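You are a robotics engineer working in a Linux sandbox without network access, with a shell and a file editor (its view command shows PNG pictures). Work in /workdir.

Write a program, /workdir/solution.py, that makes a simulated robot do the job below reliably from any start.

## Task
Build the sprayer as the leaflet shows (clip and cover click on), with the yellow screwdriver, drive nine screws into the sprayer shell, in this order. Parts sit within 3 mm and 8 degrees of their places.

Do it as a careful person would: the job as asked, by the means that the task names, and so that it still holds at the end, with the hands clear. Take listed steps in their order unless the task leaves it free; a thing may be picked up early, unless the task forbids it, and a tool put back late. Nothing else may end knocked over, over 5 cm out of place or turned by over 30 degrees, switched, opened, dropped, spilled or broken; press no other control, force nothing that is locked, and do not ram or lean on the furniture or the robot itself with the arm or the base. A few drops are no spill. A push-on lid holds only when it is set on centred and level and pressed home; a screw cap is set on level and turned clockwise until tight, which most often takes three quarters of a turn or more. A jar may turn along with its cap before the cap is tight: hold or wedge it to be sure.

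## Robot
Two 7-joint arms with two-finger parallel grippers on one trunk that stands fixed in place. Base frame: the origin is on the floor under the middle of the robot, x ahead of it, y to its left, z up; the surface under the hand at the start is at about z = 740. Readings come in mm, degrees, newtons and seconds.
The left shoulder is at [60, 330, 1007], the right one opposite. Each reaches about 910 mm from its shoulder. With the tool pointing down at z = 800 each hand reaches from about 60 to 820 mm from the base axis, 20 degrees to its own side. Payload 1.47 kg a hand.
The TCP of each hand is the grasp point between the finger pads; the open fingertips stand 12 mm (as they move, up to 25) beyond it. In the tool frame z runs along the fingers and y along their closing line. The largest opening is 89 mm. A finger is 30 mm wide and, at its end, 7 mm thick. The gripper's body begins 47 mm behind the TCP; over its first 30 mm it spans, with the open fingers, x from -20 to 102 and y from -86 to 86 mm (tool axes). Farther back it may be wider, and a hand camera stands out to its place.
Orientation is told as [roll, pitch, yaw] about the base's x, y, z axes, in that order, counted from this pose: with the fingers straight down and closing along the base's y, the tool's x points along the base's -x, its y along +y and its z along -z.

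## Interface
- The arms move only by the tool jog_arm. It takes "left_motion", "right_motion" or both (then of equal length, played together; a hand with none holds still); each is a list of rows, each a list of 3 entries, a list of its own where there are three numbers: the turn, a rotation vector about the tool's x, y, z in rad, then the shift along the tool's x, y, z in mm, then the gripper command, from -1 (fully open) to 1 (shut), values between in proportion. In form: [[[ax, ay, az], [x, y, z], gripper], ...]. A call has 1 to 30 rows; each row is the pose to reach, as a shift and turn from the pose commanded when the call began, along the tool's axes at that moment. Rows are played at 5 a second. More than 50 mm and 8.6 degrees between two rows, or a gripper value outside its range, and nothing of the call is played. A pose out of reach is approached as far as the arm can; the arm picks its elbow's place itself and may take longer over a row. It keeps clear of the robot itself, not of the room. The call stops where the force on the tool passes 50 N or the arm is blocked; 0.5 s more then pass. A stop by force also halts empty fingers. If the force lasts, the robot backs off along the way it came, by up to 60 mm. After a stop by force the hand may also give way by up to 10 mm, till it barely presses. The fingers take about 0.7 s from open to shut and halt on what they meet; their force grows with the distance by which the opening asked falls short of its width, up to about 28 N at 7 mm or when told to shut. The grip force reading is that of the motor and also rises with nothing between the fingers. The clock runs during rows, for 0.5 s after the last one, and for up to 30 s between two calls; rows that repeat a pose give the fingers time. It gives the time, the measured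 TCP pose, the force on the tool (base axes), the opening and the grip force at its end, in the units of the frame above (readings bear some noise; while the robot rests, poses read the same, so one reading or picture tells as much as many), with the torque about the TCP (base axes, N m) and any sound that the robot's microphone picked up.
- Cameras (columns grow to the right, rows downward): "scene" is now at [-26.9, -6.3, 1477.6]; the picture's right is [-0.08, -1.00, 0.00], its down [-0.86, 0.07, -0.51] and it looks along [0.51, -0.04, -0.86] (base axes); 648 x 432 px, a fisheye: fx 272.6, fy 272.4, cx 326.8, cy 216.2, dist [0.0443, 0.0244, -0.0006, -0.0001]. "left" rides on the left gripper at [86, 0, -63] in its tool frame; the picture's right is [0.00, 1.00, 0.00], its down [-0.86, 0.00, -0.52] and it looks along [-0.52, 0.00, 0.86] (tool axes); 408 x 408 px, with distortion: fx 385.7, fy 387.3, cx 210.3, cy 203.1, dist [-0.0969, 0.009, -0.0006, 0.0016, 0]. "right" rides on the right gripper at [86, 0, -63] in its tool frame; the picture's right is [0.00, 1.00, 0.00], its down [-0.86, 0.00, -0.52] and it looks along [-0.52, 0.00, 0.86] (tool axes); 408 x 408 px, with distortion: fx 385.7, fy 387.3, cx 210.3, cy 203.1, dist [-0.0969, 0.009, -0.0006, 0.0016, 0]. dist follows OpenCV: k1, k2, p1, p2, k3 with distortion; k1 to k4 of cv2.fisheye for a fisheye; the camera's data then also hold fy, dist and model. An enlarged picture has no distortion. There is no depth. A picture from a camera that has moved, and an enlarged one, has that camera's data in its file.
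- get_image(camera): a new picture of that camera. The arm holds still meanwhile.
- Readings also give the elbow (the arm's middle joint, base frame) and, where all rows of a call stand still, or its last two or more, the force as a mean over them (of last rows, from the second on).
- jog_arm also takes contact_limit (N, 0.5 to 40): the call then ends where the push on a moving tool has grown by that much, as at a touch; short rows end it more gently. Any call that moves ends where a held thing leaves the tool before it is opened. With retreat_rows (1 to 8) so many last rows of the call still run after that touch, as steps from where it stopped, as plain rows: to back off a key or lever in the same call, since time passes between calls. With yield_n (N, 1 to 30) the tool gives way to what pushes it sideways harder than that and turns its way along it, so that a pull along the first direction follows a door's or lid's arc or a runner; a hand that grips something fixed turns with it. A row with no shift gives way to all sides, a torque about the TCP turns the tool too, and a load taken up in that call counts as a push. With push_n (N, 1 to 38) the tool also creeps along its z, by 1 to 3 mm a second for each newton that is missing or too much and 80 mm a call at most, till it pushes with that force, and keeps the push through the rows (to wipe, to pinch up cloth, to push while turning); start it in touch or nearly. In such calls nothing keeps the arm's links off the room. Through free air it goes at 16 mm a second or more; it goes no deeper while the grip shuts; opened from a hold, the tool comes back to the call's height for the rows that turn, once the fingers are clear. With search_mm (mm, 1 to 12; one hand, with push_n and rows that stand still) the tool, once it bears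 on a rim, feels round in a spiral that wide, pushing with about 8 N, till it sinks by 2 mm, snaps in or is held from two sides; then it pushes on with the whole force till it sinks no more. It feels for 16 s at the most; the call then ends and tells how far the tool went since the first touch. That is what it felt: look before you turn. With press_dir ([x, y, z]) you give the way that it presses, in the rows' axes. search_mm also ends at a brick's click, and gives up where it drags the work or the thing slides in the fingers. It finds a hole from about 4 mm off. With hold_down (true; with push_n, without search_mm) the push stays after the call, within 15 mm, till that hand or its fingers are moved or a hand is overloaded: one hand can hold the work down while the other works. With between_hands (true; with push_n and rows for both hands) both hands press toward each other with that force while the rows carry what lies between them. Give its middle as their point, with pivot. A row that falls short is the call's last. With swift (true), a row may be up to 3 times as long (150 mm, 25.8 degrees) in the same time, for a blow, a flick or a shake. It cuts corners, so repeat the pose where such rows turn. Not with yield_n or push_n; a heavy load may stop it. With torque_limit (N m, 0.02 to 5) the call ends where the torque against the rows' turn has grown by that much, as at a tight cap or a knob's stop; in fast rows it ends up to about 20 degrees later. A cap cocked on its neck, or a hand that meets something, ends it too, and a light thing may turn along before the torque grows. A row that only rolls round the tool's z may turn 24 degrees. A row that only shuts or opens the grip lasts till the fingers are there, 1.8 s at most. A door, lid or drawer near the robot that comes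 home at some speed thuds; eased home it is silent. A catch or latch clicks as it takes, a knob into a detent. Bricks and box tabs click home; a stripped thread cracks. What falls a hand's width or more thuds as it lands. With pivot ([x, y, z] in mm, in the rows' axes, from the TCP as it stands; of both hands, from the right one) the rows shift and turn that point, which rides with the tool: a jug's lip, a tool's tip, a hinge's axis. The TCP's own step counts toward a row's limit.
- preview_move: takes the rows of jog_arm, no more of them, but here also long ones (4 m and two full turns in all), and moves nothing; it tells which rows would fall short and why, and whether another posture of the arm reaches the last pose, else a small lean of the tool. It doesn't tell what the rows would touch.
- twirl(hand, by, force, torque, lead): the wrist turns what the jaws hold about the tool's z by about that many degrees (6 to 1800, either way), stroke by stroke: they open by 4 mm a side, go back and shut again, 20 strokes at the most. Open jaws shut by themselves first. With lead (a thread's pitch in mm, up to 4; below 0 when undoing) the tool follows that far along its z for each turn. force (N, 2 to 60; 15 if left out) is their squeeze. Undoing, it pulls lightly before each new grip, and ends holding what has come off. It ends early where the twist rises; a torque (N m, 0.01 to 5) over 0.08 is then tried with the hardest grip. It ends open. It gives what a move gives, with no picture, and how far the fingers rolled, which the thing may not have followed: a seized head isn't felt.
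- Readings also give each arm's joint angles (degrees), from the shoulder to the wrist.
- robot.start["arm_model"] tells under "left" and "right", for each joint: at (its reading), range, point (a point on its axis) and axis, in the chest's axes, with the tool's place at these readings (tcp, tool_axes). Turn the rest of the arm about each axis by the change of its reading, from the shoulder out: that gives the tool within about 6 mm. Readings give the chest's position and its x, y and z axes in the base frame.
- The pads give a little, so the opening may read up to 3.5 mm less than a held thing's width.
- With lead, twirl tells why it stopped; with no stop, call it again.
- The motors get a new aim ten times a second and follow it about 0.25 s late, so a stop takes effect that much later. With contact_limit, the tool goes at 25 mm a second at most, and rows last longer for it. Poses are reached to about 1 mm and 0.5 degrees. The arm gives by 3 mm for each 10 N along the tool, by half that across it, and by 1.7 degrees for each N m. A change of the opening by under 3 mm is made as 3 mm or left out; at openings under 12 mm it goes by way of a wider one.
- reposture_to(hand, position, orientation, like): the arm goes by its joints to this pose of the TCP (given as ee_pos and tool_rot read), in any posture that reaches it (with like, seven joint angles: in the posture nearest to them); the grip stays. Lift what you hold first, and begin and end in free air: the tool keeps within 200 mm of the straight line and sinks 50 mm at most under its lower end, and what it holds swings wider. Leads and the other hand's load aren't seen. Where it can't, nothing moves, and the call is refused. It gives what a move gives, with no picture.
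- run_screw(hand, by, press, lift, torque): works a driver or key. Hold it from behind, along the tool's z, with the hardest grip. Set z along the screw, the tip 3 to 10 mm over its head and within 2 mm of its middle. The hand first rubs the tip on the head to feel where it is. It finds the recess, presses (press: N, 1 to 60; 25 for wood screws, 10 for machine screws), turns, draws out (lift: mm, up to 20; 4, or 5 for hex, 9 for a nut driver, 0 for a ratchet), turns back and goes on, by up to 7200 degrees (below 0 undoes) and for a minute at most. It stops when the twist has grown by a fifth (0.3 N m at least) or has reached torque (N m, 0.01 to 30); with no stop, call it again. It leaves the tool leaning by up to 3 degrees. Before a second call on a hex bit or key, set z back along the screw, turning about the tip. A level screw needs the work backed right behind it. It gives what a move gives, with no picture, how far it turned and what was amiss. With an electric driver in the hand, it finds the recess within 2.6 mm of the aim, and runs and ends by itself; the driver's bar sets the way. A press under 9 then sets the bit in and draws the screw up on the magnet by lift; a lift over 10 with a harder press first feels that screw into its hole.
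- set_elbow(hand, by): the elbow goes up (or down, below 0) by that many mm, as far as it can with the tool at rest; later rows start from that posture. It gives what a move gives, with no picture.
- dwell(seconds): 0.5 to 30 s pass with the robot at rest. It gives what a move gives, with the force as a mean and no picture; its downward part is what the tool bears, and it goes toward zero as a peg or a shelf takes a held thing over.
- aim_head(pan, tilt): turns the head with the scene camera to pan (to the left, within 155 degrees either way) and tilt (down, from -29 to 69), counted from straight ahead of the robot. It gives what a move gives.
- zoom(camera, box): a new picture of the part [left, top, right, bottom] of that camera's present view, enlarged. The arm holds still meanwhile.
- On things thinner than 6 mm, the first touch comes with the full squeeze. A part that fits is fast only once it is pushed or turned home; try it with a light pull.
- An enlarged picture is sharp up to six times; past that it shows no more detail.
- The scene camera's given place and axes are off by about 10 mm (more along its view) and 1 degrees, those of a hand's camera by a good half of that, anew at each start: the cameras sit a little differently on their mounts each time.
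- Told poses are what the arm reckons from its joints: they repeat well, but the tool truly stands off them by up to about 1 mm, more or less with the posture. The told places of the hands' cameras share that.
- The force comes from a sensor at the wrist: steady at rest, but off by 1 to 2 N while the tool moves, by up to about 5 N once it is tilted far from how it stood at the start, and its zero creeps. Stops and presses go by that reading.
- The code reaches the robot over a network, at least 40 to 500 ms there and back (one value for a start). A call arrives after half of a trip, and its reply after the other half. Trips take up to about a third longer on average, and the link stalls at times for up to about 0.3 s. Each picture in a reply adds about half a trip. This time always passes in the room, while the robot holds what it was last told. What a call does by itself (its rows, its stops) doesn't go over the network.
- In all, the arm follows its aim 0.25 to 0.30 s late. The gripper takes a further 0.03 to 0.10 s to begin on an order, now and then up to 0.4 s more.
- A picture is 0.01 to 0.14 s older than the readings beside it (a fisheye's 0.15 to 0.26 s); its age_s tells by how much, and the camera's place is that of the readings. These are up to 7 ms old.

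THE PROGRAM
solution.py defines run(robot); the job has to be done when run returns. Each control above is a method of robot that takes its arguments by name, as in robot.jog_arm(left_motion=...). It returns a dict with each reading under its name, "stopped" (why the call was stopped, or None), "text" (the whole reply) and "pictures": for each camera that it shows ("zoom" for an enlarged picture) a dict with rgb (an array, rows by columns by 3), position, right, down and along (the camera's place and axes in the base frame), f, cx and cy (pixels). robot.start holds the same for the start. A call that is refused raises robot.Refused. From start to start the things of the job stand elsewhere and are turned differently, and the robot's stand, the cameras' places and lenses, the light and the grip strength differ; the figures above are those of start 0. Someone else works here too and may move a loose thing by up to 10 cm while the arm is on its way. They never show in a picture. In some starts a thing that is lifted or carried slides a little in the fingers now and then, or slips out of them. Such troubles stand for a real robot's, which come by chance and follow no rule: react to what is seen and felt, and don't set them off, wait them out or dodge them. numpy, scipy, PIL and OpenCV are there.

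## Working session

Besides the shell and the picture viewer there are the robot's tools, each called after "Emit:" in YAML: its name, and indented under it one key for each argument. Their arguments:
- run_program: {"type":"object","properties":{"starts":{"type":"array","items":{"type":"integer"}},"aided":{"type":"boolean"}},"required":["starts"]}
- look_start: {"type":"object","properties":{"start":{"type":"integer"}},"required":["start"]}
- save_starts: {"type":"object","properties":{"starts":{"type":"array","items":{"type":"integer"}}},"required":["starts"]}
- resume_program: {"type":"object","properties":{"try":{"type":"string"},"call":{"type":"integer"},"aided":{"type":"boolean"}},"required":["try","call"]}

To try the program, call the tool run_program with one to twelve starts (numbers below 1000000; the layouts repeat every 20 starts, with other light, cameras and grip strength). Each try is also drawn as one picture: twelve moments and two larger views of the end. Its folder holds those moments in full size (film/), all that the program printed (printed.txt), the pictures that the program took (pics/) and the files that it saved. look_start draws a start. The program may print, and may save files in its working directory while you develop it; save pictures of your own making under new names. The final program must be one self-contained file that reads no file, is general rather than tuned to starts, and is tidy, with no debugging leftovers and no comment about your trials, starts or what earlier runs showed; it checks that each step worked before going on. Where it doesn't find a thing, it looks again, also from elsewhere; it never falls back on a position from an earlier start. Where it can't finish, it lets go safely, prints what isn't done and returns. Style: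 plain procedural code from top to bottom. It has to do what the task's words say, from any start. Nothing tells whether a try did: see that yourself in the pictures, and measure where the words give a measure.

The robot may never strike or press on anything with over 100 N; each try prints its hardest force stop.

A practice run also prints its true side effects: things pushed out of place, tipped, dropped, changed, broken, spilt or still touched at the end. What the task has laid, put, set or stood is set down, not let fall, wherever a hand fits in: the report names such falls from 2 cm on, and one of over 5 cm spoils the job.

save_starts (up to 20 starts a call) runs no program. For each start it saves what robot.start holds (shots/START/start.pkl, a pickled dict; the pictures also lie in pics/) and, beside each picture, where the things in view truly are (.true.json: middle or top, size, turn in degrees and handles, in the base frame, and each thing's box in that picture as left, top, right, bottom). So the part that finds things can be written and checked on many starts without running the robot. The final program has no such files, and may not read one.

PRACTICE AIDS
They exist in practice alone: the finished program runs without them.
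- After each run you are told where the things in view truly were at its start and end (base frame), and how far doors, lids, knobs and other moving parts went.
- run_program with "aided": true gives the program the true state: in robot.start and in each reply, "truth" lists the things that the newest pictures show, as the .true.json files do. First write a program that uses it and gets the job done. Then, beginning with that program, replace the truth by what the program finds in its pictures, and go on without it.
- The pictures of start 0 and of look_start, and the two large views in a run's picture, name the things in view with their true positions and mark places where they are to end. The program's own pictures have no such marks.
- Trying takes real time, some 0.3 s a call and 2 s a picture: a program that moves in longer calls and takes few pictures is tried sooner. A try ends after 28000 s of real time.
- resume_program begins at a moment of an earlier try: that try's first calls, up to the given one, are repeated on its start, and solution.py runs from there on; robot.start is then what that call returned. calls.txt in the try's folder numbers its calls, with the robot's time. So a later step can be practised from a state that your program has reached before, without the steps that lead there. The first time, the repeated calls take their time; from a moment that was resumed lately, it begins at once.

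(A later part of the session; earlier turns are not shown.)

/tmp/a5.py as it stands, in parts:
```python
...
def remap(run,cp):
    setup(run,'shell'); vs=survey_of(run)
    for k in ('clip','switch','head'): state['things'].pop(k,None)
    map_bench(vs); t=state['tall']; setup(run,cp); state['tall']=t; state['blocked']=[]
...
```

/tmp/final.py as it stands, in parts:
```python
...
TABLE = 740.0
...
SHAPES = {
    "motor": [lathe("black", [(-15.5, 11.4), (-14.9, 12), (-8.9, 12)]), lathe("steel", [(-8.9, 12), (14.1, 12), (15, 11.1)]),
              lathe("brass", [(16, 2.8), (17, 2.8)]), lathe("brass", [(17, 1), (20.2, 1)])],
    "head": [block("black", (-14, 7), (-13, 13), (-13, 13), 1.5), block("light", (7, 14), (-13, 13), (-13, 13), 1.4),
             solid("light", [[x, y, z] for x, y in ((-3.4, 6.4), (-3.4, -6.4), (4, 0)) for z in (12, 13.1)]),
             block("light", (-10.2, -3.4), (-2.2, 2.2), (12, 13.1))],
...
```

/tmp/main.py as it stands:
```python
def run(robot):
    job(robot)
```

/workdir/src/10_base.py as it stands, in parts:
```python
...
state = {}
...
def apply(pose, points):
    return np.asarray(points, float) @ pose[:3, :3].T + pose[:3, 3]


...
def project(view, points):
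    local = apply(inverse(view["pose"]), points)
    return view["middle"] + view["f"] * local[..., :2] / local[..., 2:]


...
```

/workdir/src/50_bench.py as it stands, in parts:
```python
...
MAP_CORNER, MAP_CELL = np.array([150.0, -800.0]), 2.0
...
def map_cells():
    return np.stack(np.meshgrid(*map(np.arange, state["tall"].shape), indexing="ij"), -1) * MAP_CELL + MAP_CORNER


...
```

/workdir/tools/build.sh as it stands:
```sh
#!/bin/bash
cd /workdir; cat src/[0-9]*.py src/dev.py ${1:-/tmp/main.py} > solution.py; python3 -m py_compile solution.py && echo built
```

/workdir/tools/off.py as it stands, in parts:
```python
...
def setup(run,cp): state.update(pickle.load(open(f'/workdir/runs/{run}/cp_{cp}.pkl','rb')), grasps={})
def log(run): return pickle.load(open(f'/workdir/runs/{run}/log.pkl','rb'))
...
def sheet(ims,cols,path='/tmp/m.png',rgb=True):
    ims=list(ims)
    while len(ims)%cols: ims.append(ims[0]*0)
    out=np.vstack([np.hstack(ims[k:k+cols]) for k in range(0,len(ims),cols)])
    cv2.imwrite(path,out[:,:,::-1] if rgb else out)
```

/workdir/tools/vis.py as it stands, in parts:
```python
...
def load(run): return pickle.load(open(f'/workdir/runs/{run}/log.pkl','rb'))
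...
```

View /tmp/m.png

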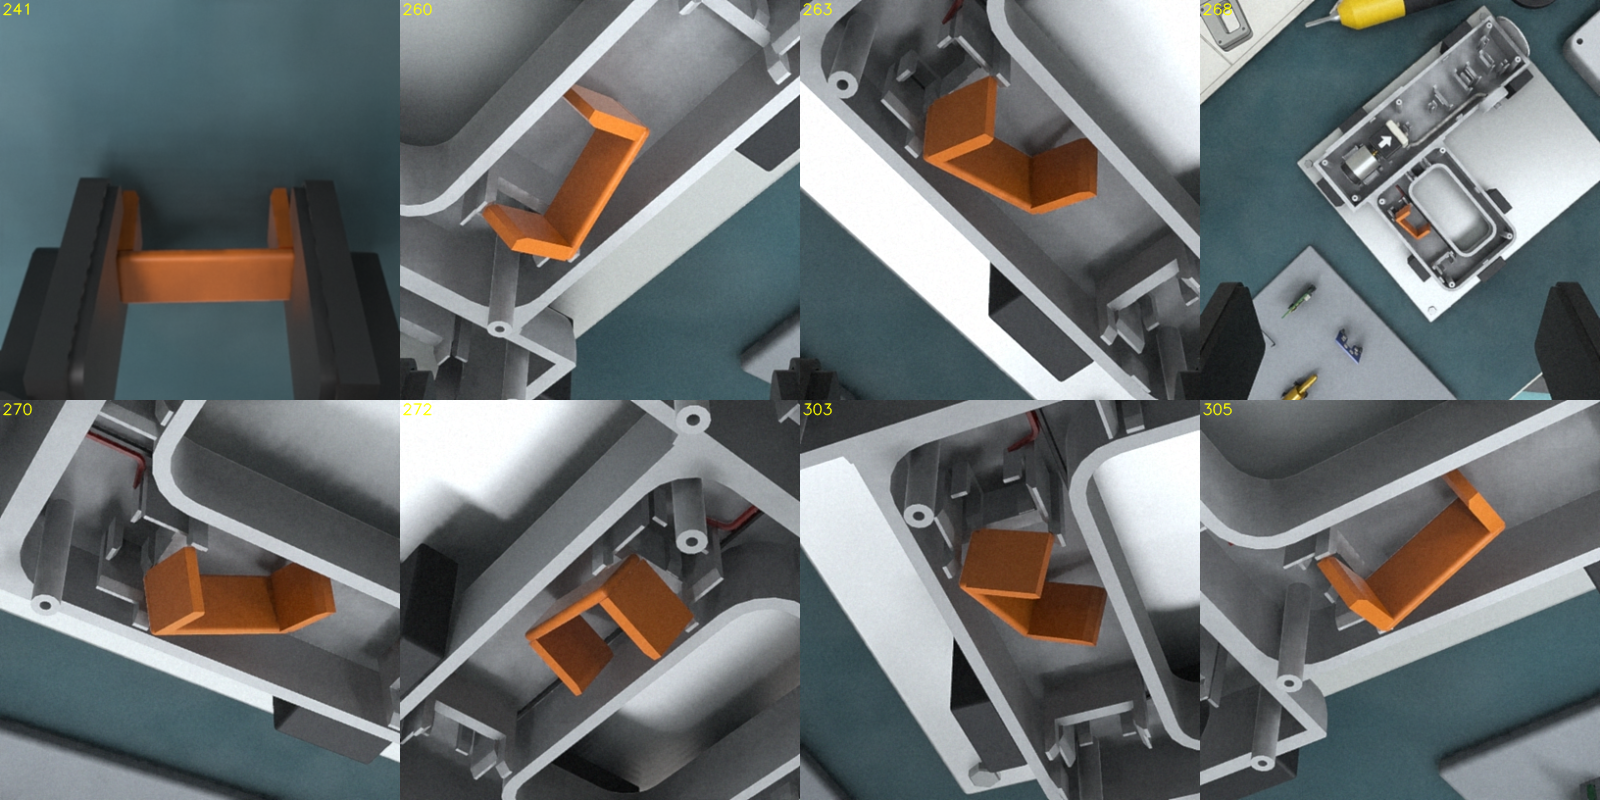

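```bash
cd /workdir; cat src/dev.py; cat tools/off.py; tools/build.sh /tmp/main.py
```

```text
import pickle, time
LOG = []
OUT = open('out.txt', 'w', buffering=1)
NAMES={'motor':'pump motor','head':'pump head','clip':'orange motor clip','filter':'line filter','green':'green circuit board','jet':'brass jet','lamp':'blue lamp board','black':'black contact','red':'red contact','cell':'sprayer cell','switch':'teal micro switch','driver':'yellow screwdriver','cover':'sprayer cover','shell':'sprayer shell'}
def say(*a):
    print(*[np.round(x, 2).tolist() if isinstance(x, (np.ndarray, float, np.floating)) else x for x in a], file=OUT)
def keep(view, tag):
    for t in state["reply"].get('truth') or []: TRUTH[t['name']] = t
    view['tag'] = tag; LOG.append(view); return view
def dump():
    pickle.dump(LOG, open('log.pkl', 'wb'))
def keep_state():
    LOG.append({'tag': 'state', 'state': {k: v for k, v in state.items() if k not in ('robot', 'grasps')}})
TRUTH = {}
def truth_of(name):
    t = TRUTH.get(NAMES.get(name))
    return ("TRUE", t.get("centre"), t.get("yaw"), t.get("tilt")) if t else ""
def ypr_(p): return Rotation.from_matrix(p[:3,:3]).as_euler('ZYX',degrees=True)
COUNT, KEYS = [0], set()
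CHAOS = {"calls": 0}
import traceback
def checkpoint(tag):
    say("CHECKPOINT", tag, COUNT[0], state["reply"]["t"])
    say("=====", tag, state["reply"]["t"], time.process_time())
    pickle.dump({k: v for k, v in state.items() if k not in ('robot', 'grasps')}, open('cp_%s.pkl' % tag, 'wb'))
def restore(robot, path):
    state.update(pickle.load(open(path, 'rb')), robot=robot, grasps={})
whole = run
def job(robot, resume=None, until=None):
    try:
        if not resume:
            return whole(robot)
        restore(robot, resume)
        try:
            for name in ["shell", *SEATS, "screws"]:
                if name in state["done"] or name == "shell" and state["done"]: continue
                checkpoint(name)
                take_step(name)
                state["done"].append(name)
                if name == until: break
        except Trouble as trouble:
            say("FAILED", trouble)
        persist(recover)
        say("DONE", state["done"][-1:], state["reply"]["t"], time.process_time())
    finally:
        keep_state(); dump()
exec(open('/workdir/tools/lib.py').read())
import time,os
def setup(run,cp): state.update(pickle.load(open(f'/workdir/runs/{run}/cp_{cp}.pkl','rb')), grasps={})
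def log(run): return pickle.load(open(f'/workdir/runs/{run}/log.pkl','rb'))
def fake(hand,name,hold,T,w):
    j=postures(hand,T)[0][0]; rep=state['reply']=dict(state['reply'])
    rep[hand+'_ee_pos']=T[:3,3]-state[hand]['offset']; rep[hand+'_tool_rot']=Rotation.from_matrix((T@turn(Y,180))[:3,:3]).as_euler('xyz',degrees=True)
    rep[hand+'_joint angles']=j; rep[hand+'_elbow']=forward(hand,j[None])[3][0]; rep[hand+'_gripper_width']=w
    state[hand].update(aim=T,load=name and {'name':name,'hold':hold,'width':w}); state['things'].pop(name,None); state['blocked']=[]
def sheet(ims,cols,path='/tmp/m.png',rgb=True):
    ims=list(ims)
    while len(ims)%cols: ims.append(ims[0]*0)
    out=np.vstack([np.hstack(ims[k:k+cols]) for k in range(0,len(ims),cols)])
    cv2.imwrite(path,out[:,:,::-1] if rgb else out)
built
```

Emit:
run_program:
  starts: [502,509]

```text
start 502: the program ran to its end; ended at 1020 s after 730 calls; force stops 0; side effects: none; picture: runs/064_start502/film.png
truly, at the start (base frame, mm): pump motor middle [619.0, 350.0, 760.0], turned -112.0 degrees; pump head middle [479.0, 284.0, 759.0], turned -44.0 degrees; green circuit board middle [579.0, 220.0, 763.0], turned -106.0 degrees; line filter middle [555.0, 369.0, 758.0], turned -112.0 degrees; brass jet middle [535.0, 301.0, 755.0], turned 74.0 degrees; blue lamp board middle [516.0, 234.0, 761.0], turned -106.0 degrees; red contact middle [496.0, 338.0, 762.0], turned -106.0 degrees; black contact middle [448.0, 352.0, 762.0], turned -106.0 degrees; sprayer cell middle [487.0, 399.0, 757.0], turned -106.0 degrees; orange motor clip middle [686.0, 45.0, 746.0], turned -121.0 degrees; sprayer cover middle [461.0, -274.0, 753.0], turned -131.0 degrees; yellow screwdriver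 middle [727.0, -186.0, 757.0], turned 41.0 degrees; sprayer shell middle [503.0, 0.0, 771.0], turned -90.0 degrees; grey parts board middle [526.0, 306.0, 749.0], turned -106.0 degrees; leaflet middle [822.0, 164.0, 873.0], turned -89.0 degrees
truly, at the end (base frame, mm): pump motor middle [562.0, 77.0, 778.0], turned -71.0 degrees; pump head middle [563.0, 41.0, 778.0], turned -90.0 degrees; green circuit board middle [561.0, 2.0, 777.0], turned -90.0 degrees; line filter middle [563.0, -38.0, 778.0], turned -72.0 degrees; brass jet middle [563.0, -83.0, 778.0], turned 0.0 degrees; blue lamp board middle [563.0, -90.0, 781.0], turned -90.0 degrees; red contact middle [509.0, 75.0, 777.0], turned -90.0 degrees; black contact middle [438.0, 75.0, 777.0], turned -90.0 degrees; sprayer cell middle [474.0, 75.0, 780.0], turned -90.0 degrees; orange motor clip middle [563.0, 77.0, 784.0], turned 91.0 degrees; sprayer cover middle [503.0, 1.0, 791.0], turned -90.0 degrees; yellow screwdriver middle [730.0, -183.0, 757.0], turned 41.0 degrees; sprayer shell middle [503.0, 0.0, 771.0], turned -90.0 degrees; grey parts board middle [526.0, 306.0, 749.0], turned -106.0 degrees

start 509: the program ran to its end; ended at 1517 s after 981 calls; force stops 0; side effects: none; picture: runs/064_start509/film.png
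truly, at the start (base frame, mm): pump motor middle [493.0, 348.0, 760.0], turned -97.0 degrees; pump head middle [366.0, 0.0, 753.0], turned -64.0 degrees; green circuit board middle [499.0, 212.0, 763.0], turned -86.0 degrees; line filter middle [426.0, 343.0, 758.0], turned -97.0 degrees; brass jet middle [430.0, 273.0, 755.0], turned 94.0 degrees; blue lamp board middle [434.0, 204.0, 761.0], turned -86.0 degrees; red contact middle [381.0, 295.0, 762.0], turned -86.0 degrees; black contact middle [331.0, 291.0, 762.0], turned -86.0 degrees; sprayer cell middle [351.0, 349.0, 757.0], turned -86.0 degrees; teal micro switch middle [648.0, 247.0, 750.0], turned -145.0 degrees; orange motor clip middle [339.0, 432.0, 746.0], turned -60.0 degrees; sprayer cover middle [439.0, -255.0, 753.0], turned -178.0 degrees; yellow screwdriver middle [674.0, -54.0, 757.0], turned -23.0 degrees; sprayer shell middle [503.0, 0.0, 771.0], turned -90.0 degrees; grey parts board middle [419.0, 275.0, 749.0], turned -86.0 degrees
truly, at the end (base frame, mm): pump motor middle [563.0, 76.0, 778.0], turned -71.0 degrees; green circuit board middle [561.0, 3.0, 777.0], turned -90.0 degrees; line filter middle [564.0, -39.0, 778.0], turned -71.0 degrees; brass jet middle [564.0, -83.0, 778.0], turned 2.0 degrees; blue lamp board middle [563.0, -90.0, 781.0], turned -90.0 degrees; red contact middle [510.0, 75.0, 777.0], turned -90.0 degrees; black contact middle [438.0, 75.0, 777.0], turned 90.0 degrees; sprayer cell middle [474.0, 75.0, 780.0], turned 90.0 degrees; teal micro switch middle [525.0, 37.0, 780.0], turned 90.0 degrees; orange motor clip middle [563.0, 77.0, 784.0], turned -90.0 degrees; sprayer cover middle [503.0, 0.0, 791.0], turned -90.0 degrees; yellow screwdriver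 middle [672.0, -54.0, 757.0], turned -23.0 degrees; sprayer shell middle [503.0, 0.0, 771.0], turned -90.0 degrees; grey parts board middle [419.0, 275.0, 749.0], turned -86.0 degrees
```

```bash
cd /workdir; python tools/summ.py 064 | cut -c1-200; grep -n -A22 "inspect driver" runs/064_start502/out.txt | cut -c1-200 | head -40; for r in runs/0[56]*_start{402,422,462,502,442}; do [ -f $r/out.txt ] && { echo $r; grep -A6 "plan driver" $r/out.txt | cut -c1-160; }; done; cat tools/wells.py
```

```text
## 064_start502
   clip | plan clip left False 7.09 31.6 0.0 hold 
   clip | TROUBLE the clip has moved 203.0
   switch | seated switch right 1.14 [-0.04, -0.03, 0.0] [0.2, 0.03, 0.03]
   screws | TROUBLE the driver has slipped out of the fingers 931.9
   screws | let go: the driver has slipped out of the fingers
   screws | spots driver left [[716.03, -166.82, 748.0]] near [725.99, -185.72, 796.86]
   screws | DONE ['screws'] 1020.0 145.8
   screws min 0.41
## 064_start509
   clip | plan clip left False 6.93 31.6 0.0 hold 
   green | watch cost 9.41 3
   black | TROUBLE the right hand was stopped on its way: stopped in row 6 (right hand): the held thing left the tool; the commanded pose is now the measured one 511.9
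   black | let go: the black has slipped out of the fingers
   black | spots black scene [[381.74, 214.37, 754.09], [602.98, 6.3, 754.15], [541.4, -40.43, 783.0], [322.58, 286.23, 765.03], [558.86, 21.98, 783.0]] near [397.1, 158.62, 805.97]
   black | plan black right False 31.51 28 0.0 hold
   black | TROUBLE the fingers missed the black 566.5
   black | plan black right False 28.55 16 0.0 hold
   black | plan black left False 23.49 4.5 0.0 hold
   black | plan black right False 6.56 4.5 0.0 hold
   cell | TROUBLE the left hand was stopped on its way: stopped in row 4 (left hand): the held thing left the tool; the commanded pose is now the measured one 917.9
   cell | let go: the cell has slipped out of the fingers
   cell | spots cell scene [[348.08, 311.82, 754.09]] near [389.78, 259.82, 794.39]
   screws | well 3 1 depth 7.47
   screws | watch cost 5.2 1
   screws | DONE ['screws'] 1516.7 244.08
   screws min 0.45
337:inspect driver right 1.5 [726.35, -185.64, 757.12] [131.6, -0.57, 0.0] moved [1.77, 0.63] ground [0.12, 0.57] 
338- plan driver right 0.54 140 [-21.02, 0.0, 11.68] [0.09, 0.0, -1.0] [726.35, -185.64, 757.0]
339-   tracks [-137.59, -93.57, -173.57, -253.57]
340-  hover 1.75 [-0.13, 0.47, 0.0] 0.0
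341-    home [0.12, 0.24, -0.01] 0.19
342-   lower 5 False off [0.18, -0.54, -0.59] F [0.2, -0.7, -0.1]
343-  width 33.9 34 27.8 [-1.8, 0.0, 0.7]
344-   tracks [-30.13, -95.06, -175.06, -255.06]
345-  level True
346-   tracks [-30.13, -95.06, -175.06, -255.06]
347-   tracks [-30.13, -95.06, -175.06, -255.06]
348-   anchor left 5.99 [-0.38, -0.98, 0.84]
349-   anchor left 4.69 [1.13, -0.8, 1.38]
350-   watch cost 7.23 2
351-   fits [0.65, 0.37, 0.66, 0.67, 0.44, 0.05, 0.07, 0.08, 0.08, 0.08, 0.07, 0.12, 0.13, 0.11, 0.1, 0.14, 0.75, 0.67, 0.66, 0.65, 0.65, 0.29, 0.11, 0.11, 0.08, 0.08, 0.08, 0.07, 0.06, 0.07, 0.08, 0.
352-   fits [0.65, 0.37, 0.66, 0.65, 0.44, 0.09, 0.07, 0.08, 0.09, 0.08, 0.09, 0.11, 0.12, 0.11, 0.1, 0.15, 0.74, 0.67, 0.65, 0.66, 0.65, 0.2, 0.12, 0.1, 0.08, 0.08, 0.08, 0.07, 0.06, 0.07, 0.06, 0.07
353-   watch driver 0.75 slid 0.42 [0.25, -0.25, -0.29] [-0.36, -0.49, -0.05]  [523.72, 11.34, 903.09] [524.35, 11.29, 903.36]
354-   glance driver moved 1.54 share 0.91 None [0.49, 0.05, 0.18] w 33.6
355-    home [-0.53, -0.64, 0.86] 0.15
356-   lower 4 True off [0.43, 0.54, 6.44] F [-2.0, -1.2, -0.2]
357-  well 6 0 depth 7.56
358-  pushed [0.53, 0.84, -7.66] [-4.0, -1.5, 8.9]
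359-short 6.48 0.11 0 3
--
440:inspect driver right 1.52 [730.16, -182.29, 758.03] [131.65, -0.74, -0.0] moved [23.23, 131.65] ground [1.03, 0.74] 
441-reposture right [51.2, 46.6, -50.4, 81.5, 31.8, 55.0, 18.8] [19.17, 35.32, -3.8, 82.77, -8.59, 50.15, 41.11] [716.82, -166.91, 899.66]
442-   -> [19.1, 35.2, -3.7, 82.9, -9.0, 50.2, 41.4] (np.float64(0.924217825879982), np.float64(0.25632934940759455))
443-   tumbled 1.48 against 1.47
444:inspect driver right 1.47 [729.94, -182.11, 757.74] [131.66, -0.24, -0.0] moved [0.79, 0.24] ground [0.74, 0.24] 
445-DONE ['screws'] 1020.0 145.8
runs/062_start462
 plan driver right 0.51 140 [-21.02, 0.0, 11.68] [0.09, 0.0, -1.0] [726.96, -185.94, 757.0]
reposture right [46.6, 46.1, -47.7, 78.6, 29.3, 56.0, 18.4] [16.77, 36.34, -3.48, 79.66, -8.04, 51.9, 38.45] [730.01, -188.13, 908.73]
   -> [17.0, 36.1, -3.8, 79.9, -7.7, 51.8, 38.4] (np.float64(1.0012738078088235), np.float64(0.23729995846694363))
   tracks [-139.72, -93.57, -173.57, -253.57]
  hover 1.75 [-0.12, 0.06, -0.0] 0.0
    home [1.02, -0.21, -0.05] 0.11
   lower 5 False off [0.18, 0.51, 0.55] F [-0.5, 0.2, 0.4]
runs/064_start502
 plan driver right 0.54 140 [-21.02, 0.0, 11.68] [0.09, 0.0, -1.0] [726.35, -185.64, 757.0]
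   tracks [-137.59, -93.57, -173.57, -253.57]
  hover 1.75 [-0.13, 0.47, 0.0] 0.0
    home [0.12, 0.24, -0.01] 0.19
   lower 5 False off [0.18, -0.54, -0.59] F [0.2, -0.7, -0.1]
  width 33.9 34 27.8 [-1.8, 0.0, 0.7]
   tracks [-30.13, -95.06, -175.06, -255.06]
"""Last nine well pictures of each try -> /tmp/m.png ; last open-shell overview -> /tmp/n.png"""
import cv2,glob,json,numpy as np,sys
ds=sorted(sum([glob.glob('/workdir/runs/%s_start*'%r) for r in sys.argv[1:]],[]))
rows=[]; inner=[]
for d in ds:
    js=sorted(glob.glob(d+'/pics/*_zoom.json'),key=lambda p:int(p.split('/')[-1].split('_')[0]))
    meta=[json.load(open(j)) for j in js]
    idx=[i for i,m in enumerate(meta) if m['f']>2000 and m['along'][2]<-0.93]
    ims=[]
    for i in idx[-9:]:
        im=cv2.imread(js[i].replace('.json','.png')); h=im.shape[0]
        ims.append(cv2.resize(im[h//4:3*h//4,h//4:3*h//4],(110,110),interpolation=cv2.INTER_AREA))
    while len(ims)<9: ims.append(np.zeros((110,110,3),np.uint8))
    lab=np.zeros((110,110,3),np.uint8); cv2.putText(lab,d.split('start')[-1],(5,50),0,0.8,(0,255,255),2); cv2.putText(lab,str(len(idx)),(5,90),0,0.6,(255,255,255),1)
    rows.append(np.hstack([lab]+ims))
    best=None
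    for j,m in zip(js,meta):
        if m['position'][2]>1300 or m['f']>700: continue
        im=cv2.imread(j.replace('.json','.png')); hsv=cv2.cvtColor(im,cv2.COLOR_BGR2HSV)
        H,S,V=cv2.split(hsv)
        cnt=[((H>a)&(H<b)&(S>110)&(V>50)).sum() for a,b in((123,140),(8,16),(19,28),(58,80))]
        if min(cnt)>60 and cnt[2]<0.03*H.size: best=im
    best=cv2.resize(best if best is not None else np.zeros((10,10,3),np.uint8),(400,400)); cv2.putText(best,d.split('start')[-1],(5,25),0,0.8,(0,255,255),2); inner.append(best)
cv2.imwrite('/tmp/m.png',np.vstack(rows))
while len(inner)%4: inner.append(inner[0]*0)
cv2.imwrite('/tmp/n.png',np.vstack([np.hstack(inner[k:k+4]) for k in range(0,len(inner),4)]))
```

```bash
cd /workdir; cat > /tmp/a.py <<'E'
exec(open('/workdir/tools/off.py').read())
run='064_start502'
setup(run,'screws')
L=log(run)
vs=[v for v in L if v.get('tag')=='driver']
for v in vs[:4]: print(v['camera'],np.round(v['pose'][:3,3]),np.round(v['pose'][:3,2],2), np.round(v['hands']['right'][0][:3,3]), np.round(v['hands']['right'][0][:3,2],2))
print({k:np.round(p[:3,3]) for k,p in state['things'].items() if k in('nest','driver','holder')})
t=state['tall']-TABLE
im=cv2.applyColorMap(np.clip(t*0.72,0,255).astype(np.uint8),cv2.COLORMAP_JET)
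def c(p): return (int((p[1]-MAP_CORNER[1])/2),int((p[0]-MAP_CORNER[0])/2))
for k,p in state['things'].items():
    if k in('nest','driver','holder'):
        for pc in SHAPES[k][:5]:
            cv2.polylines(im,[cv2.convexHull(np.array([c(q) for q in apply(p,pc['corners'])]))],True,(255,255,255))
cv2.circle(im,c([818,-269]),3,(0,0,0),-1); cv2.circle(im,c(vs[2]['pose'][:3,3]),3,(255,255,255),-1)
im=im[::-1,::-1]
sv=state['first survey']
ortho=np.zeros(t.shape+(3,),np.uint8)
pts=np.dstack([map_cells(),np.full(t.shape,TABLE)])
for v in sv:
    px=project(v,pts).astype(np.float32); o=cv2.remap(v['rgb'],px[...,0],px[...,1],cv2.INTER_LINEAR); m=o.sum(2)>0; ortho[m]=o[m]
a=np.hstack([im[:,300:],ortho[::-1,::-1,::-1][:,300:]])
b=cv2.resize(vs[2]['rgb'][:,:,::-1],(450,450))
cv2.imwrite('/tmp/m.png',np.hstack([a,b]))
E
python /tmp/a.py
```

```text
right [646. -45. 940.] [ 0.34 -0.59 -0.73] [ 693. -127.  890.] [ 0.1  -0.18 -0.98]
right [ 787. -207.  996.] [-0.26  0.09 -0.96] [ 729. -185.  908.] [ 0.24 -0.09 -0.97]
right [ 795. -272.  869.] [-0.36  0.48 -0.8 ] [ 740. -202.  809.] [-0.01  0.11 -0.99]
right [ 468.   56. 1014.] [ 0.62 -0.51 -0.59] [515.  19. 925.] [ 0.76 -0.64 -0.09]
{'nest': array([503.,   1., 772.]), 'driver': array([ 728., -185.,  757.]), 'holder': array([ 603., -189.,  774.])}
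```

View /tmp/m.png

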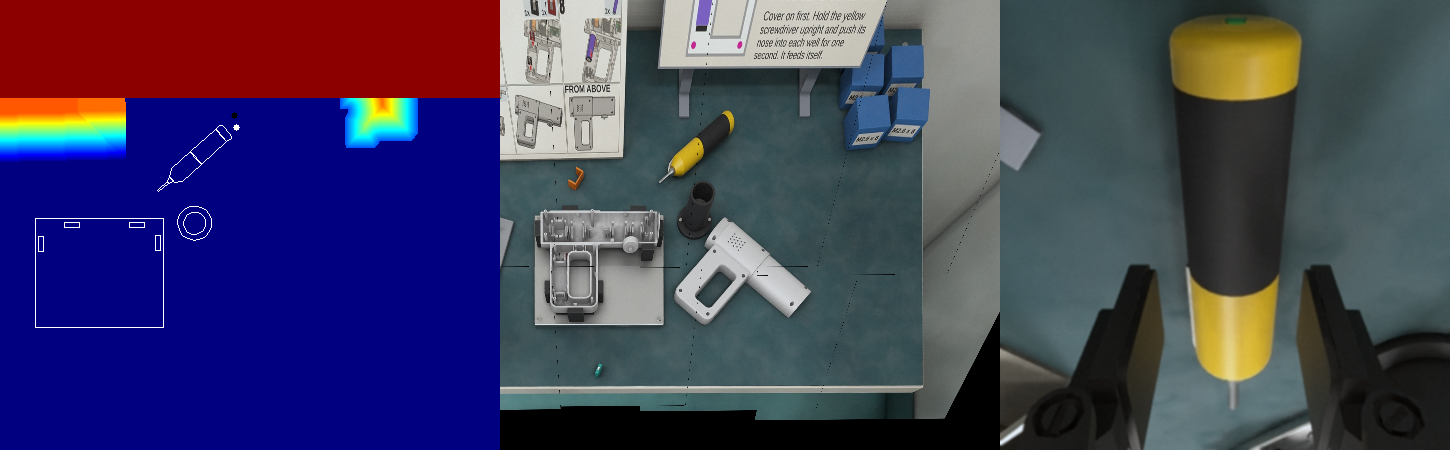

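```bash
cd /workdir; sed -n 310,352p src/70_steps.py; python - <<'E'
import json,glob
for f in glob.glob('/workdir/shots/202/pics/*scene*.true.json')+glob.glob('/workdir/shots/202/*.true.json'):
    d=json.load(open(f)); print(f); 
    for t in (d if isinstance(d,list) else d.get('things',d)): print({k:v for k,v in t.items() if k in('name','centre','size','yaw')})
    break
E
python - <<'E'
import glob,json,numpy as np
d='/workdir/runs/063_start502'
calls=[l.split() for l in open(d+'/calls.txt')]
js=sorted(glob.glob(d+'/pics/*.json'),key=lambda p:int(p.split('/')[-1].split('_')[0]))[3:]
pc=[c for c in calls if c[3] in('zoom','get_image')]
for j,c in list(zip(js,pc)):
    if 840<float(c[1])<1113:
        J=json.load(open(j))
        if abs(J['along'][2])<0.99: print(j.split('/')[-1],c[0],c[1],np.round(J['position']),np.round(J['along'],2))
E
```

```text
            say("   watcher blocked", way is None)
            costs[waiting[0]] = np.inf
        else:
            middle = apply(pose, points.mean(0))
            views[waiting[0]] = anchored(close_views(watcher, name, pose) if name in MARKS else [keep(look(watcher, middle, field), "watch")])
        park(watcher)
    say("   watch cost", cost, len(views))
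    return sum(views.values(), [])


def fit_load(hand, views):
    """The share of a load's outline that the views bear out, and its pose, which may have slid and turned between the pads."""
    name, best = state[hand]["load"]["name"], (-1, load_pose(hand))
    count = 3 if name in MARKS else span(name) // 14
    slides = [shift(0, 0, 4)] + [shift(x, 0, 0) for x in (-9, -4, 4, 9)]
    slides += [turn(Y, k * 360 / span(name)) for k in np.arange(-count, count + 1)]
    pads = tool(hand) @ shift(0, 0, 15)
    while True:
        fits = []
        for start in [pads @ slide @ inverse(pads) @ best[1] for slide in slides]:
            if name in MARKS:
                merit, pose = settle(name, start, views, (4, 2, 0.05, 0.05, 4, 4))
                fits.append((0.6 * merit, pose))
            else:
                fits.append(refine(SHAPES[name], start, views, np.array([2, 12, 2, 5, 1.5, 5]), axes=pads)[::-1])
        say("   fits", np.array([s for s, _ in fits]))
        found = max(fits, key=lambda pair: pair[0] - 0.003 * sum(gap(pair[1], load_pose(hand))))
        if found[0] < best[0] + 0.06:
            return best
        best = found


def measure_hold(hand):
    """Lets the other hand's camera measure how the load is held, and corrects the hold. Returns by how many mm."""
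    load = state[hand]["load"]
    name, views = load["name"], watch_views(hand)
    for pose in [] if views else show_poses(hand)[:3]:
        travel(hand, pose)
        views = watch_views(hand)
        if views:
            break
    check_grip(hand)
    pose, points = load_pose(hand), watch_points(name)[0]
/workdir/shots/202/pics/000_scene.true.json
{'name': 'pump motor', 'centre': [619.0, 350.0, 760.0], 'size': [24.0, 24.0, 31.0], 'yaw': -111.0}
{'name': 'pump head', 'centre': [478.0, 285.0, 759.0], 'size': [28.0, 26.0, 26.0], 'yaw': -44.0}
{'name': 'green circuit board', 'centre': [579.0, 220.0, 763.0], 'size': [34.0, 6.0, 30.0], 'yaw': -106.0}
{'name': 'line filter', 'centre': [555.0, 369.0, 758.0], 'size': [20.0, 20.0, 30.0], 'yaw': -111.0}
{'name': 'brass jet', 'centre': [535.0, 301.0, 755.0], 'size': [14.0, 14.0, 44.0], 'yaw': 74.0}
{'name': 'blue lamp board', 'centre': [516.0, 234.0, 761.0], 'size': [2.0, 32.0, 26.0], 'yaw': -106.0}
{'name': 'red contact', 'centre': [496.0, 338.0, 762.0], 'size': [16.0, 5.0, 28.0], 'yaw': -106.0}
{'name': 'black contact', 'centre': [448.0, 352.0, 762.0], 'size': [16.0, 5.0, 28.0], 'yaw': -106.0}
{'name': 'sprayer cell', 'centre': [487.0, 399.0, 757.0], 'size': [18.0, 18.0, 65.0], 'yaw': -106.0}
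{'name': 'orange motor clip', 'centre': [686.0, 46.0, 746.0], 'size': [12.0, 32.0, 17.0], 'yaw': -121.0}
{'name': 'sprayer cover', 'centre': [462.0, -274.0, 753.0], 'size': [222.0, 185.0, 27.0], 'yaw': -131.0}
{'name': 'yellow screwdriver', 'centre': [727.0, -186.0, 757.0], 'size': [34.0, 34.0, 182.0], 'yaw': 41.0}
{'name': 'sprayer shell', 'centre': [503.0, 0.0, 771.0], 'size': [222.0, 185.0, 41.0], 'yaw': -90.0}
{'name': 'grey parts board', 'centre': [526.0, 307.0, 749.0], 'size': [220.0, 225.0, 18.0], 'yaw': -106.0}
666_zoom.json 618 851.0 [ 659.  134. 1008.] [-0.52 -0.44 -0.73]
667_zoom.json 619 851.1 [ 659.  135. 1008.] [-0.52 -0.44 -0.73]
668_zoom.json 620 851.2 [ 659.  135. 1008.] [-0.52 -0.44 -0.73]
669_zoom.json 621 851.3 [ 659.  135. 1008.] [-0.52 -0.44 -0.73]
671_zoom.json 623 854.9 [ 581. -132. 1045.] [-0.26  0.45 -0.86]
672_zoom.json 624 854.9 [ 581. -132. 1045.] [-0.26  0.45 -0.86]
673_zoom.json 625 855.0 [ 581. -132. 1045.] [-0.26  0.45 -0.86]
674_zoom.json 626 855.1 [ 581. -132. 1045.] [-0.26  0.45 -0.86]
682_zoom.json 634 869.5 [ 310.  -69. 1006.] [ 0.65  0.24 -0.73]
683_zoom.json 635 869.6 [ 310.  -69. 1006.] [ 0.64  0.24 -0.73]
684_zoom.json 636 869.7 [ 310.  -69. 1006.] [ 0.64  0.24 -0.73]
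685_zoom.json 637 869.8 [ 310.  -69. 1006.] [ 0.64  0.24 -0.73]
688_zoom.json 640 875.3 [ 582. -133. 1046.] [-0.26  0.45 -0.86]
689_zoom.json 641 875.4 [ 582. -133. 1046.] [-0.26  0.45 -0.86]
690_zoom.json 642 875.5 [ 582. -133. 1046.] [-0.26  0.45 -0.86]
691_zoom.json 643 875.5 [ 581. -133. 1046.] [-0.26  0.45 -0.86]
714_zoom.json 665 901.9 [646. -42. 934.] [ 0.34 -0.59 -0.73]
716_zoom.json 667 906.4 [ 792. -209.  991.] [-0.26  0.1  -0.96]
720_zoom.json 670 933.1 [ 797. -274.  864.] [-0.35  0.48 -0.81]
743_zoom.json 693 967.1 [643. -43. 936.] [ 0.34 -0.59 -0.73]
745_zoom.json 695 971.6 [ 790. -208.  992.] [-0.27  0.1  -0.96]
749_zoom.json 698 1000.7 [ 704. -331.  936.] [ 0.34  0.59 -0.73]
752_zoom.json 701 1010.0 [659. -79. 936.] [ 0.53 -0.43 -0.73]
755_zoom.json 704 1031.0 [ 818. -283.  879.] [-0.    0.56 -0.83]
784_zoom.json 732 1069.8 [659. -80. 938.] [ 0.52 -0.44 -0.73]
787_zoom.json 735 1079.5 [ 703. -330.  936.] [ 0.34  0.59 -0.73]
790_zoom.json 738 1096.4 [ 820. -277.  875.] [-0.08  0.57 -0.81]
```

```bash
cd /workdir; python - <<'E'
import cv2,json,numpy as np
d='/workdir/runs/063_start502/pics/'
ims=[cv2.resize(cv2.imread(d+'%d_zoom.png'%k),(600,600)) for k in (819,822)]
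print(cv2.imread(d+'819_zoom.png').shape)
cv2.imwrite('/tmp/m.png',np.hstack(ims))
E
```

```text
(408, 408, 3)
```

View /tmp/m.png

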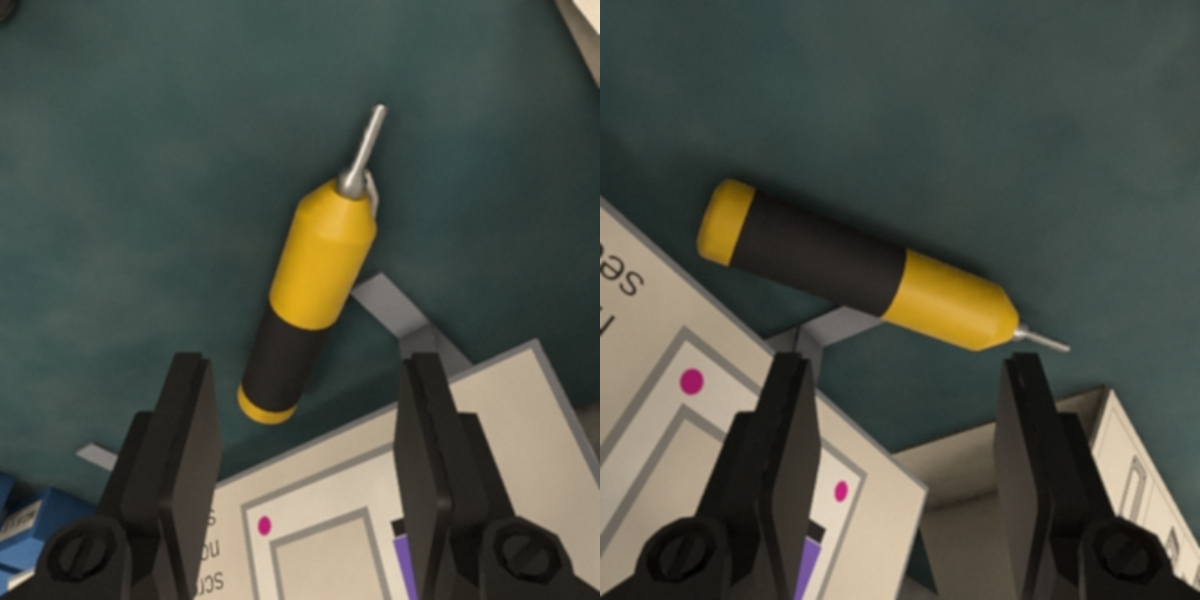

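```bash
cd /workdir; python - <<'E'
import cv2,json,numpy as np
d='/workdir/runs/063_start502/pics/'
J=[json.load(open(d+'%d_zoom.json'%k)) for k in (819,822)]
def ray(j,u,v):
    u,v=u*408/600,v*408/600
    r=np.array(j['right'])*(u-j['cx'])/j['f']+np.array(j['down'])*(v-j['cy'])/j['f']+np.array(j['along'])
    return np.array(j['position']),r/np.linalg.norm(r)
def tri(a,b):
    A=np.zeros((3,3));B=np.zeros(3)
    rs=[ray(J[0],*a),ray(J[1],*b)]
    for p,r in rs:
        M=np.eye(3)-np.outer(r,r);A+=M;B+=M@p
    x=np.linalg.solve(A,B); return np.round(x),[round(np.linalg.norm(np.cross(x-p,r)),1) for p,r in rs]
print('corner',tri((538,339),(327,490)))
print('dot',tri((265,526),(92,381)))
print('nose',tri((380,106),(469,348)))
print('rear',tri((265,412),(108,218)))
print('foot',tri((381,274),(283,322)))
E
python - <<'E'
import glob,json,numpy as np
for s in range(200,220):
    d=json.load(open(f'/workdir/shots/{s}/pics/000_scene.true.json')); d=d if isinstance(d,list) else d.get('things',d)
    t={x['name']:x for x in d}
    print(s%20,[(n[:8],t[n]['centre'],t[n]['yaw']) for n in t if n in('sprayer shell','yellow screwdriver','leaflet') or 'sign' in n or 'card' in n])
E
```

```text
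corner (array([ 823., -106.,  804.]), [np.float64(0.8), np.float64(0.8)])
dot (array([ 831., -248.,  829.]), [np.float64(0.5), np.float64(0.5)])
nose (array([ 737., -110.,  751.]), [np.float64(0.3), np.float64(0.3)])
rear (array([ 839., -263.,  755.]), [np.float64(1.1), np.float64(1.1)])
foot (array([ 816., -161.,  734.]), [np.float64(2.7), np.float64(2.7)])
0 [('yellow s', [699.0, -345.0, 757.0], -75.0), ('sprayer ', [553.0, -100.0, 771.0], -90.0)]
1 [('yellow s', [634.0, -293.0, 757.0], 89.0), ('sprayer ', [419.0, -39.0, 771.0], 148.0)]
2 [('yellow s', [727.0, -186.0, 757.0], 41.0), ('sprayer ', [503.0, 0.0, 771.0], -90.0)]
3 [('yellow s', [472.0, -351.0, 763.0], -49.0), ('sprayer ', [553.0, -200.0, 771.0], -90.0)]
4 [('yellow s', [369.0, -208.0, 763.0], -99.0), ('sprayer ', [503.0, -200.0, 771.0], -90.0), ('leaflet', [814.0, -64.0, 873.0], -77.0)]
5 [('yellow s', [715.0, -334.0, 757.0], -26.0), ('sprayer ', [503.0, -100.0, 771.0], -90.0)]
6 [('yellow s', [725.0, -263.0, 757.0], 49.0), ('sprayer ', [553.0, -150.0, 771.0], -90.0)]
7 [('yellow s', [712.0, -225.0, 757.0], 170.0), ('sprayer ', [553.0, -100.0, 771.0], -90.0)]
8 [('yellow s', [495.0, -233.0, 757.0], 31.0), ('sprayer ', [653.0, -150.0, 771.0], -90.0)]
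9 [('yellow s', [674.0, -54.0, 757.0], -23.0), ('sprayer ', [503.0, 0.0, 771.0], -90.0), ('leaflet', [823.0, 117.0, 873.0], -88.0)]
10 [('yellow s', [428.0, -213.0, 757.0], -177.0), ('sprayer ', [553.0, -150.0, 771.0], -90.0)]
11 [('yellow s', [484.0, -218.0, 757.0], -105.0), ('sprayer ', [503.0, -50.0, 771.0], -90.0), ('leaflet', [774.0, 88.0, 873.0], -93.0)]
12 [('yellow s', [713.0, -312.0, 757.0], 129.0), ('sprayer ', [503.0, -100.0, 771.0], -90.0), ('leaflet', [801.0, 5.0, 873.0], -98.0)]
13 [('yellow s', [614.0, 2.0, 757.0], -170.0), ('sprayer ', [453.0, -150.0, 771.0], -90.0)]
14 [('yellow s', [375.0, 18.0, 757.0], 161.0), ('sprayer ', [603.0, -50.0, 771.0], -90.0)]
15 [('yellow s', [621.0, -124.0, 757.0], 7.0), ('sprayer ', [453.0, -150.0, 771.0], -90.0), ('leaflet', [769.0, 2.0, 873.0], -92.0)]
16 [('yellow s', [435.0, -276.0, 757.0], -52.0), ('sprayer ', [503.0, -100.0, 771.0], -90.0)]
17 [('yellow s', [589.0, -342.0, 757.0], -17.0), ('sprayer ', [453.0, -50.0, 771.0], -90.0), ('leaflet', [736.0, 33.0, 873.0], -88.0)]
18 [('yellow s', [655.0, -374.0, 757.0], -2.0), ('sprayer ', [603.0, -100.0, 771.0], -90.0)]Traceback (most recent call last):
  File "<stdin>", line 3, in <module>
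FileNotFoundError: [Errno 2] No such file or directory: '/workdir/shots/219/pics/000_scene.true.json'
```

```bash
cd /workdir; cat > /tmp/a.py <<'E'
exec(open('/workdir/tools/off.py').read())
import glob
runs={}
for d in sorted(glob.glob('/workdir/runs/0[456]*_start*')):
    if os.path.exists(d+'/cp_screws.pkl'): runs[int(d.split('start')[1])%20]=d.split('/')[-1]
print(runs)
ims=[]
for k in sorted(runs):
    state.clear(); setup(runs[k],'screws')
    if 'first survey' not in state: print('none',k); continue
    nest=state['things']['nest'][:3,3]
    xs=nest[0]+np.arange(470,170,-2.0); ys=nest[1]+np.arange(350,-650,-2.0)
    pts=np.dstack([*np.meshgrid(xs,ys,indexing='ij'),np.full((len(xs),len(ys)),TABLE)])
    ortho=np.zeros(pts.shape,np.uint8)
    for v in state['first survey']:
        px=project(v,pts).astype(np.float32); o=cv2.remap(v['rgb'],px[...,0],px[...,1],cv2.INTER_LINEAR); m=cv2.erode((o.sum(2)>0).astype(np.uint8),np.ones((5,5)))>0; ortho[m]=o[m]
    for off,col in((313,(255,0,0)),(350,(0,255,0))): ortho[(470-off)//2,::3]=col
    cv2.putText(ortho,'%d x%d'%(k,nest[0]),(3,140),0,0.6,(255,255,0),2)
    ims.append(ortho)
sheet(ims,3)
E
python /tmp/a.py
```

```text
{6: '052_start246', 7: '041_start67', 12: '059_start432', 14: '059_start434', 17: '059_start437', 19: '062_start479', 1: '041_start81', 8: '053_start168', 2: '064_start502', 5: '052_start305', 18: '059_start438', 15: '059_start435', 4: '055_start404', 10: '061_start470', 11: '061_start471', 13: '059_start453', 16: '059_start436', 3: '062_start463', 9: '064_start509'}
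```

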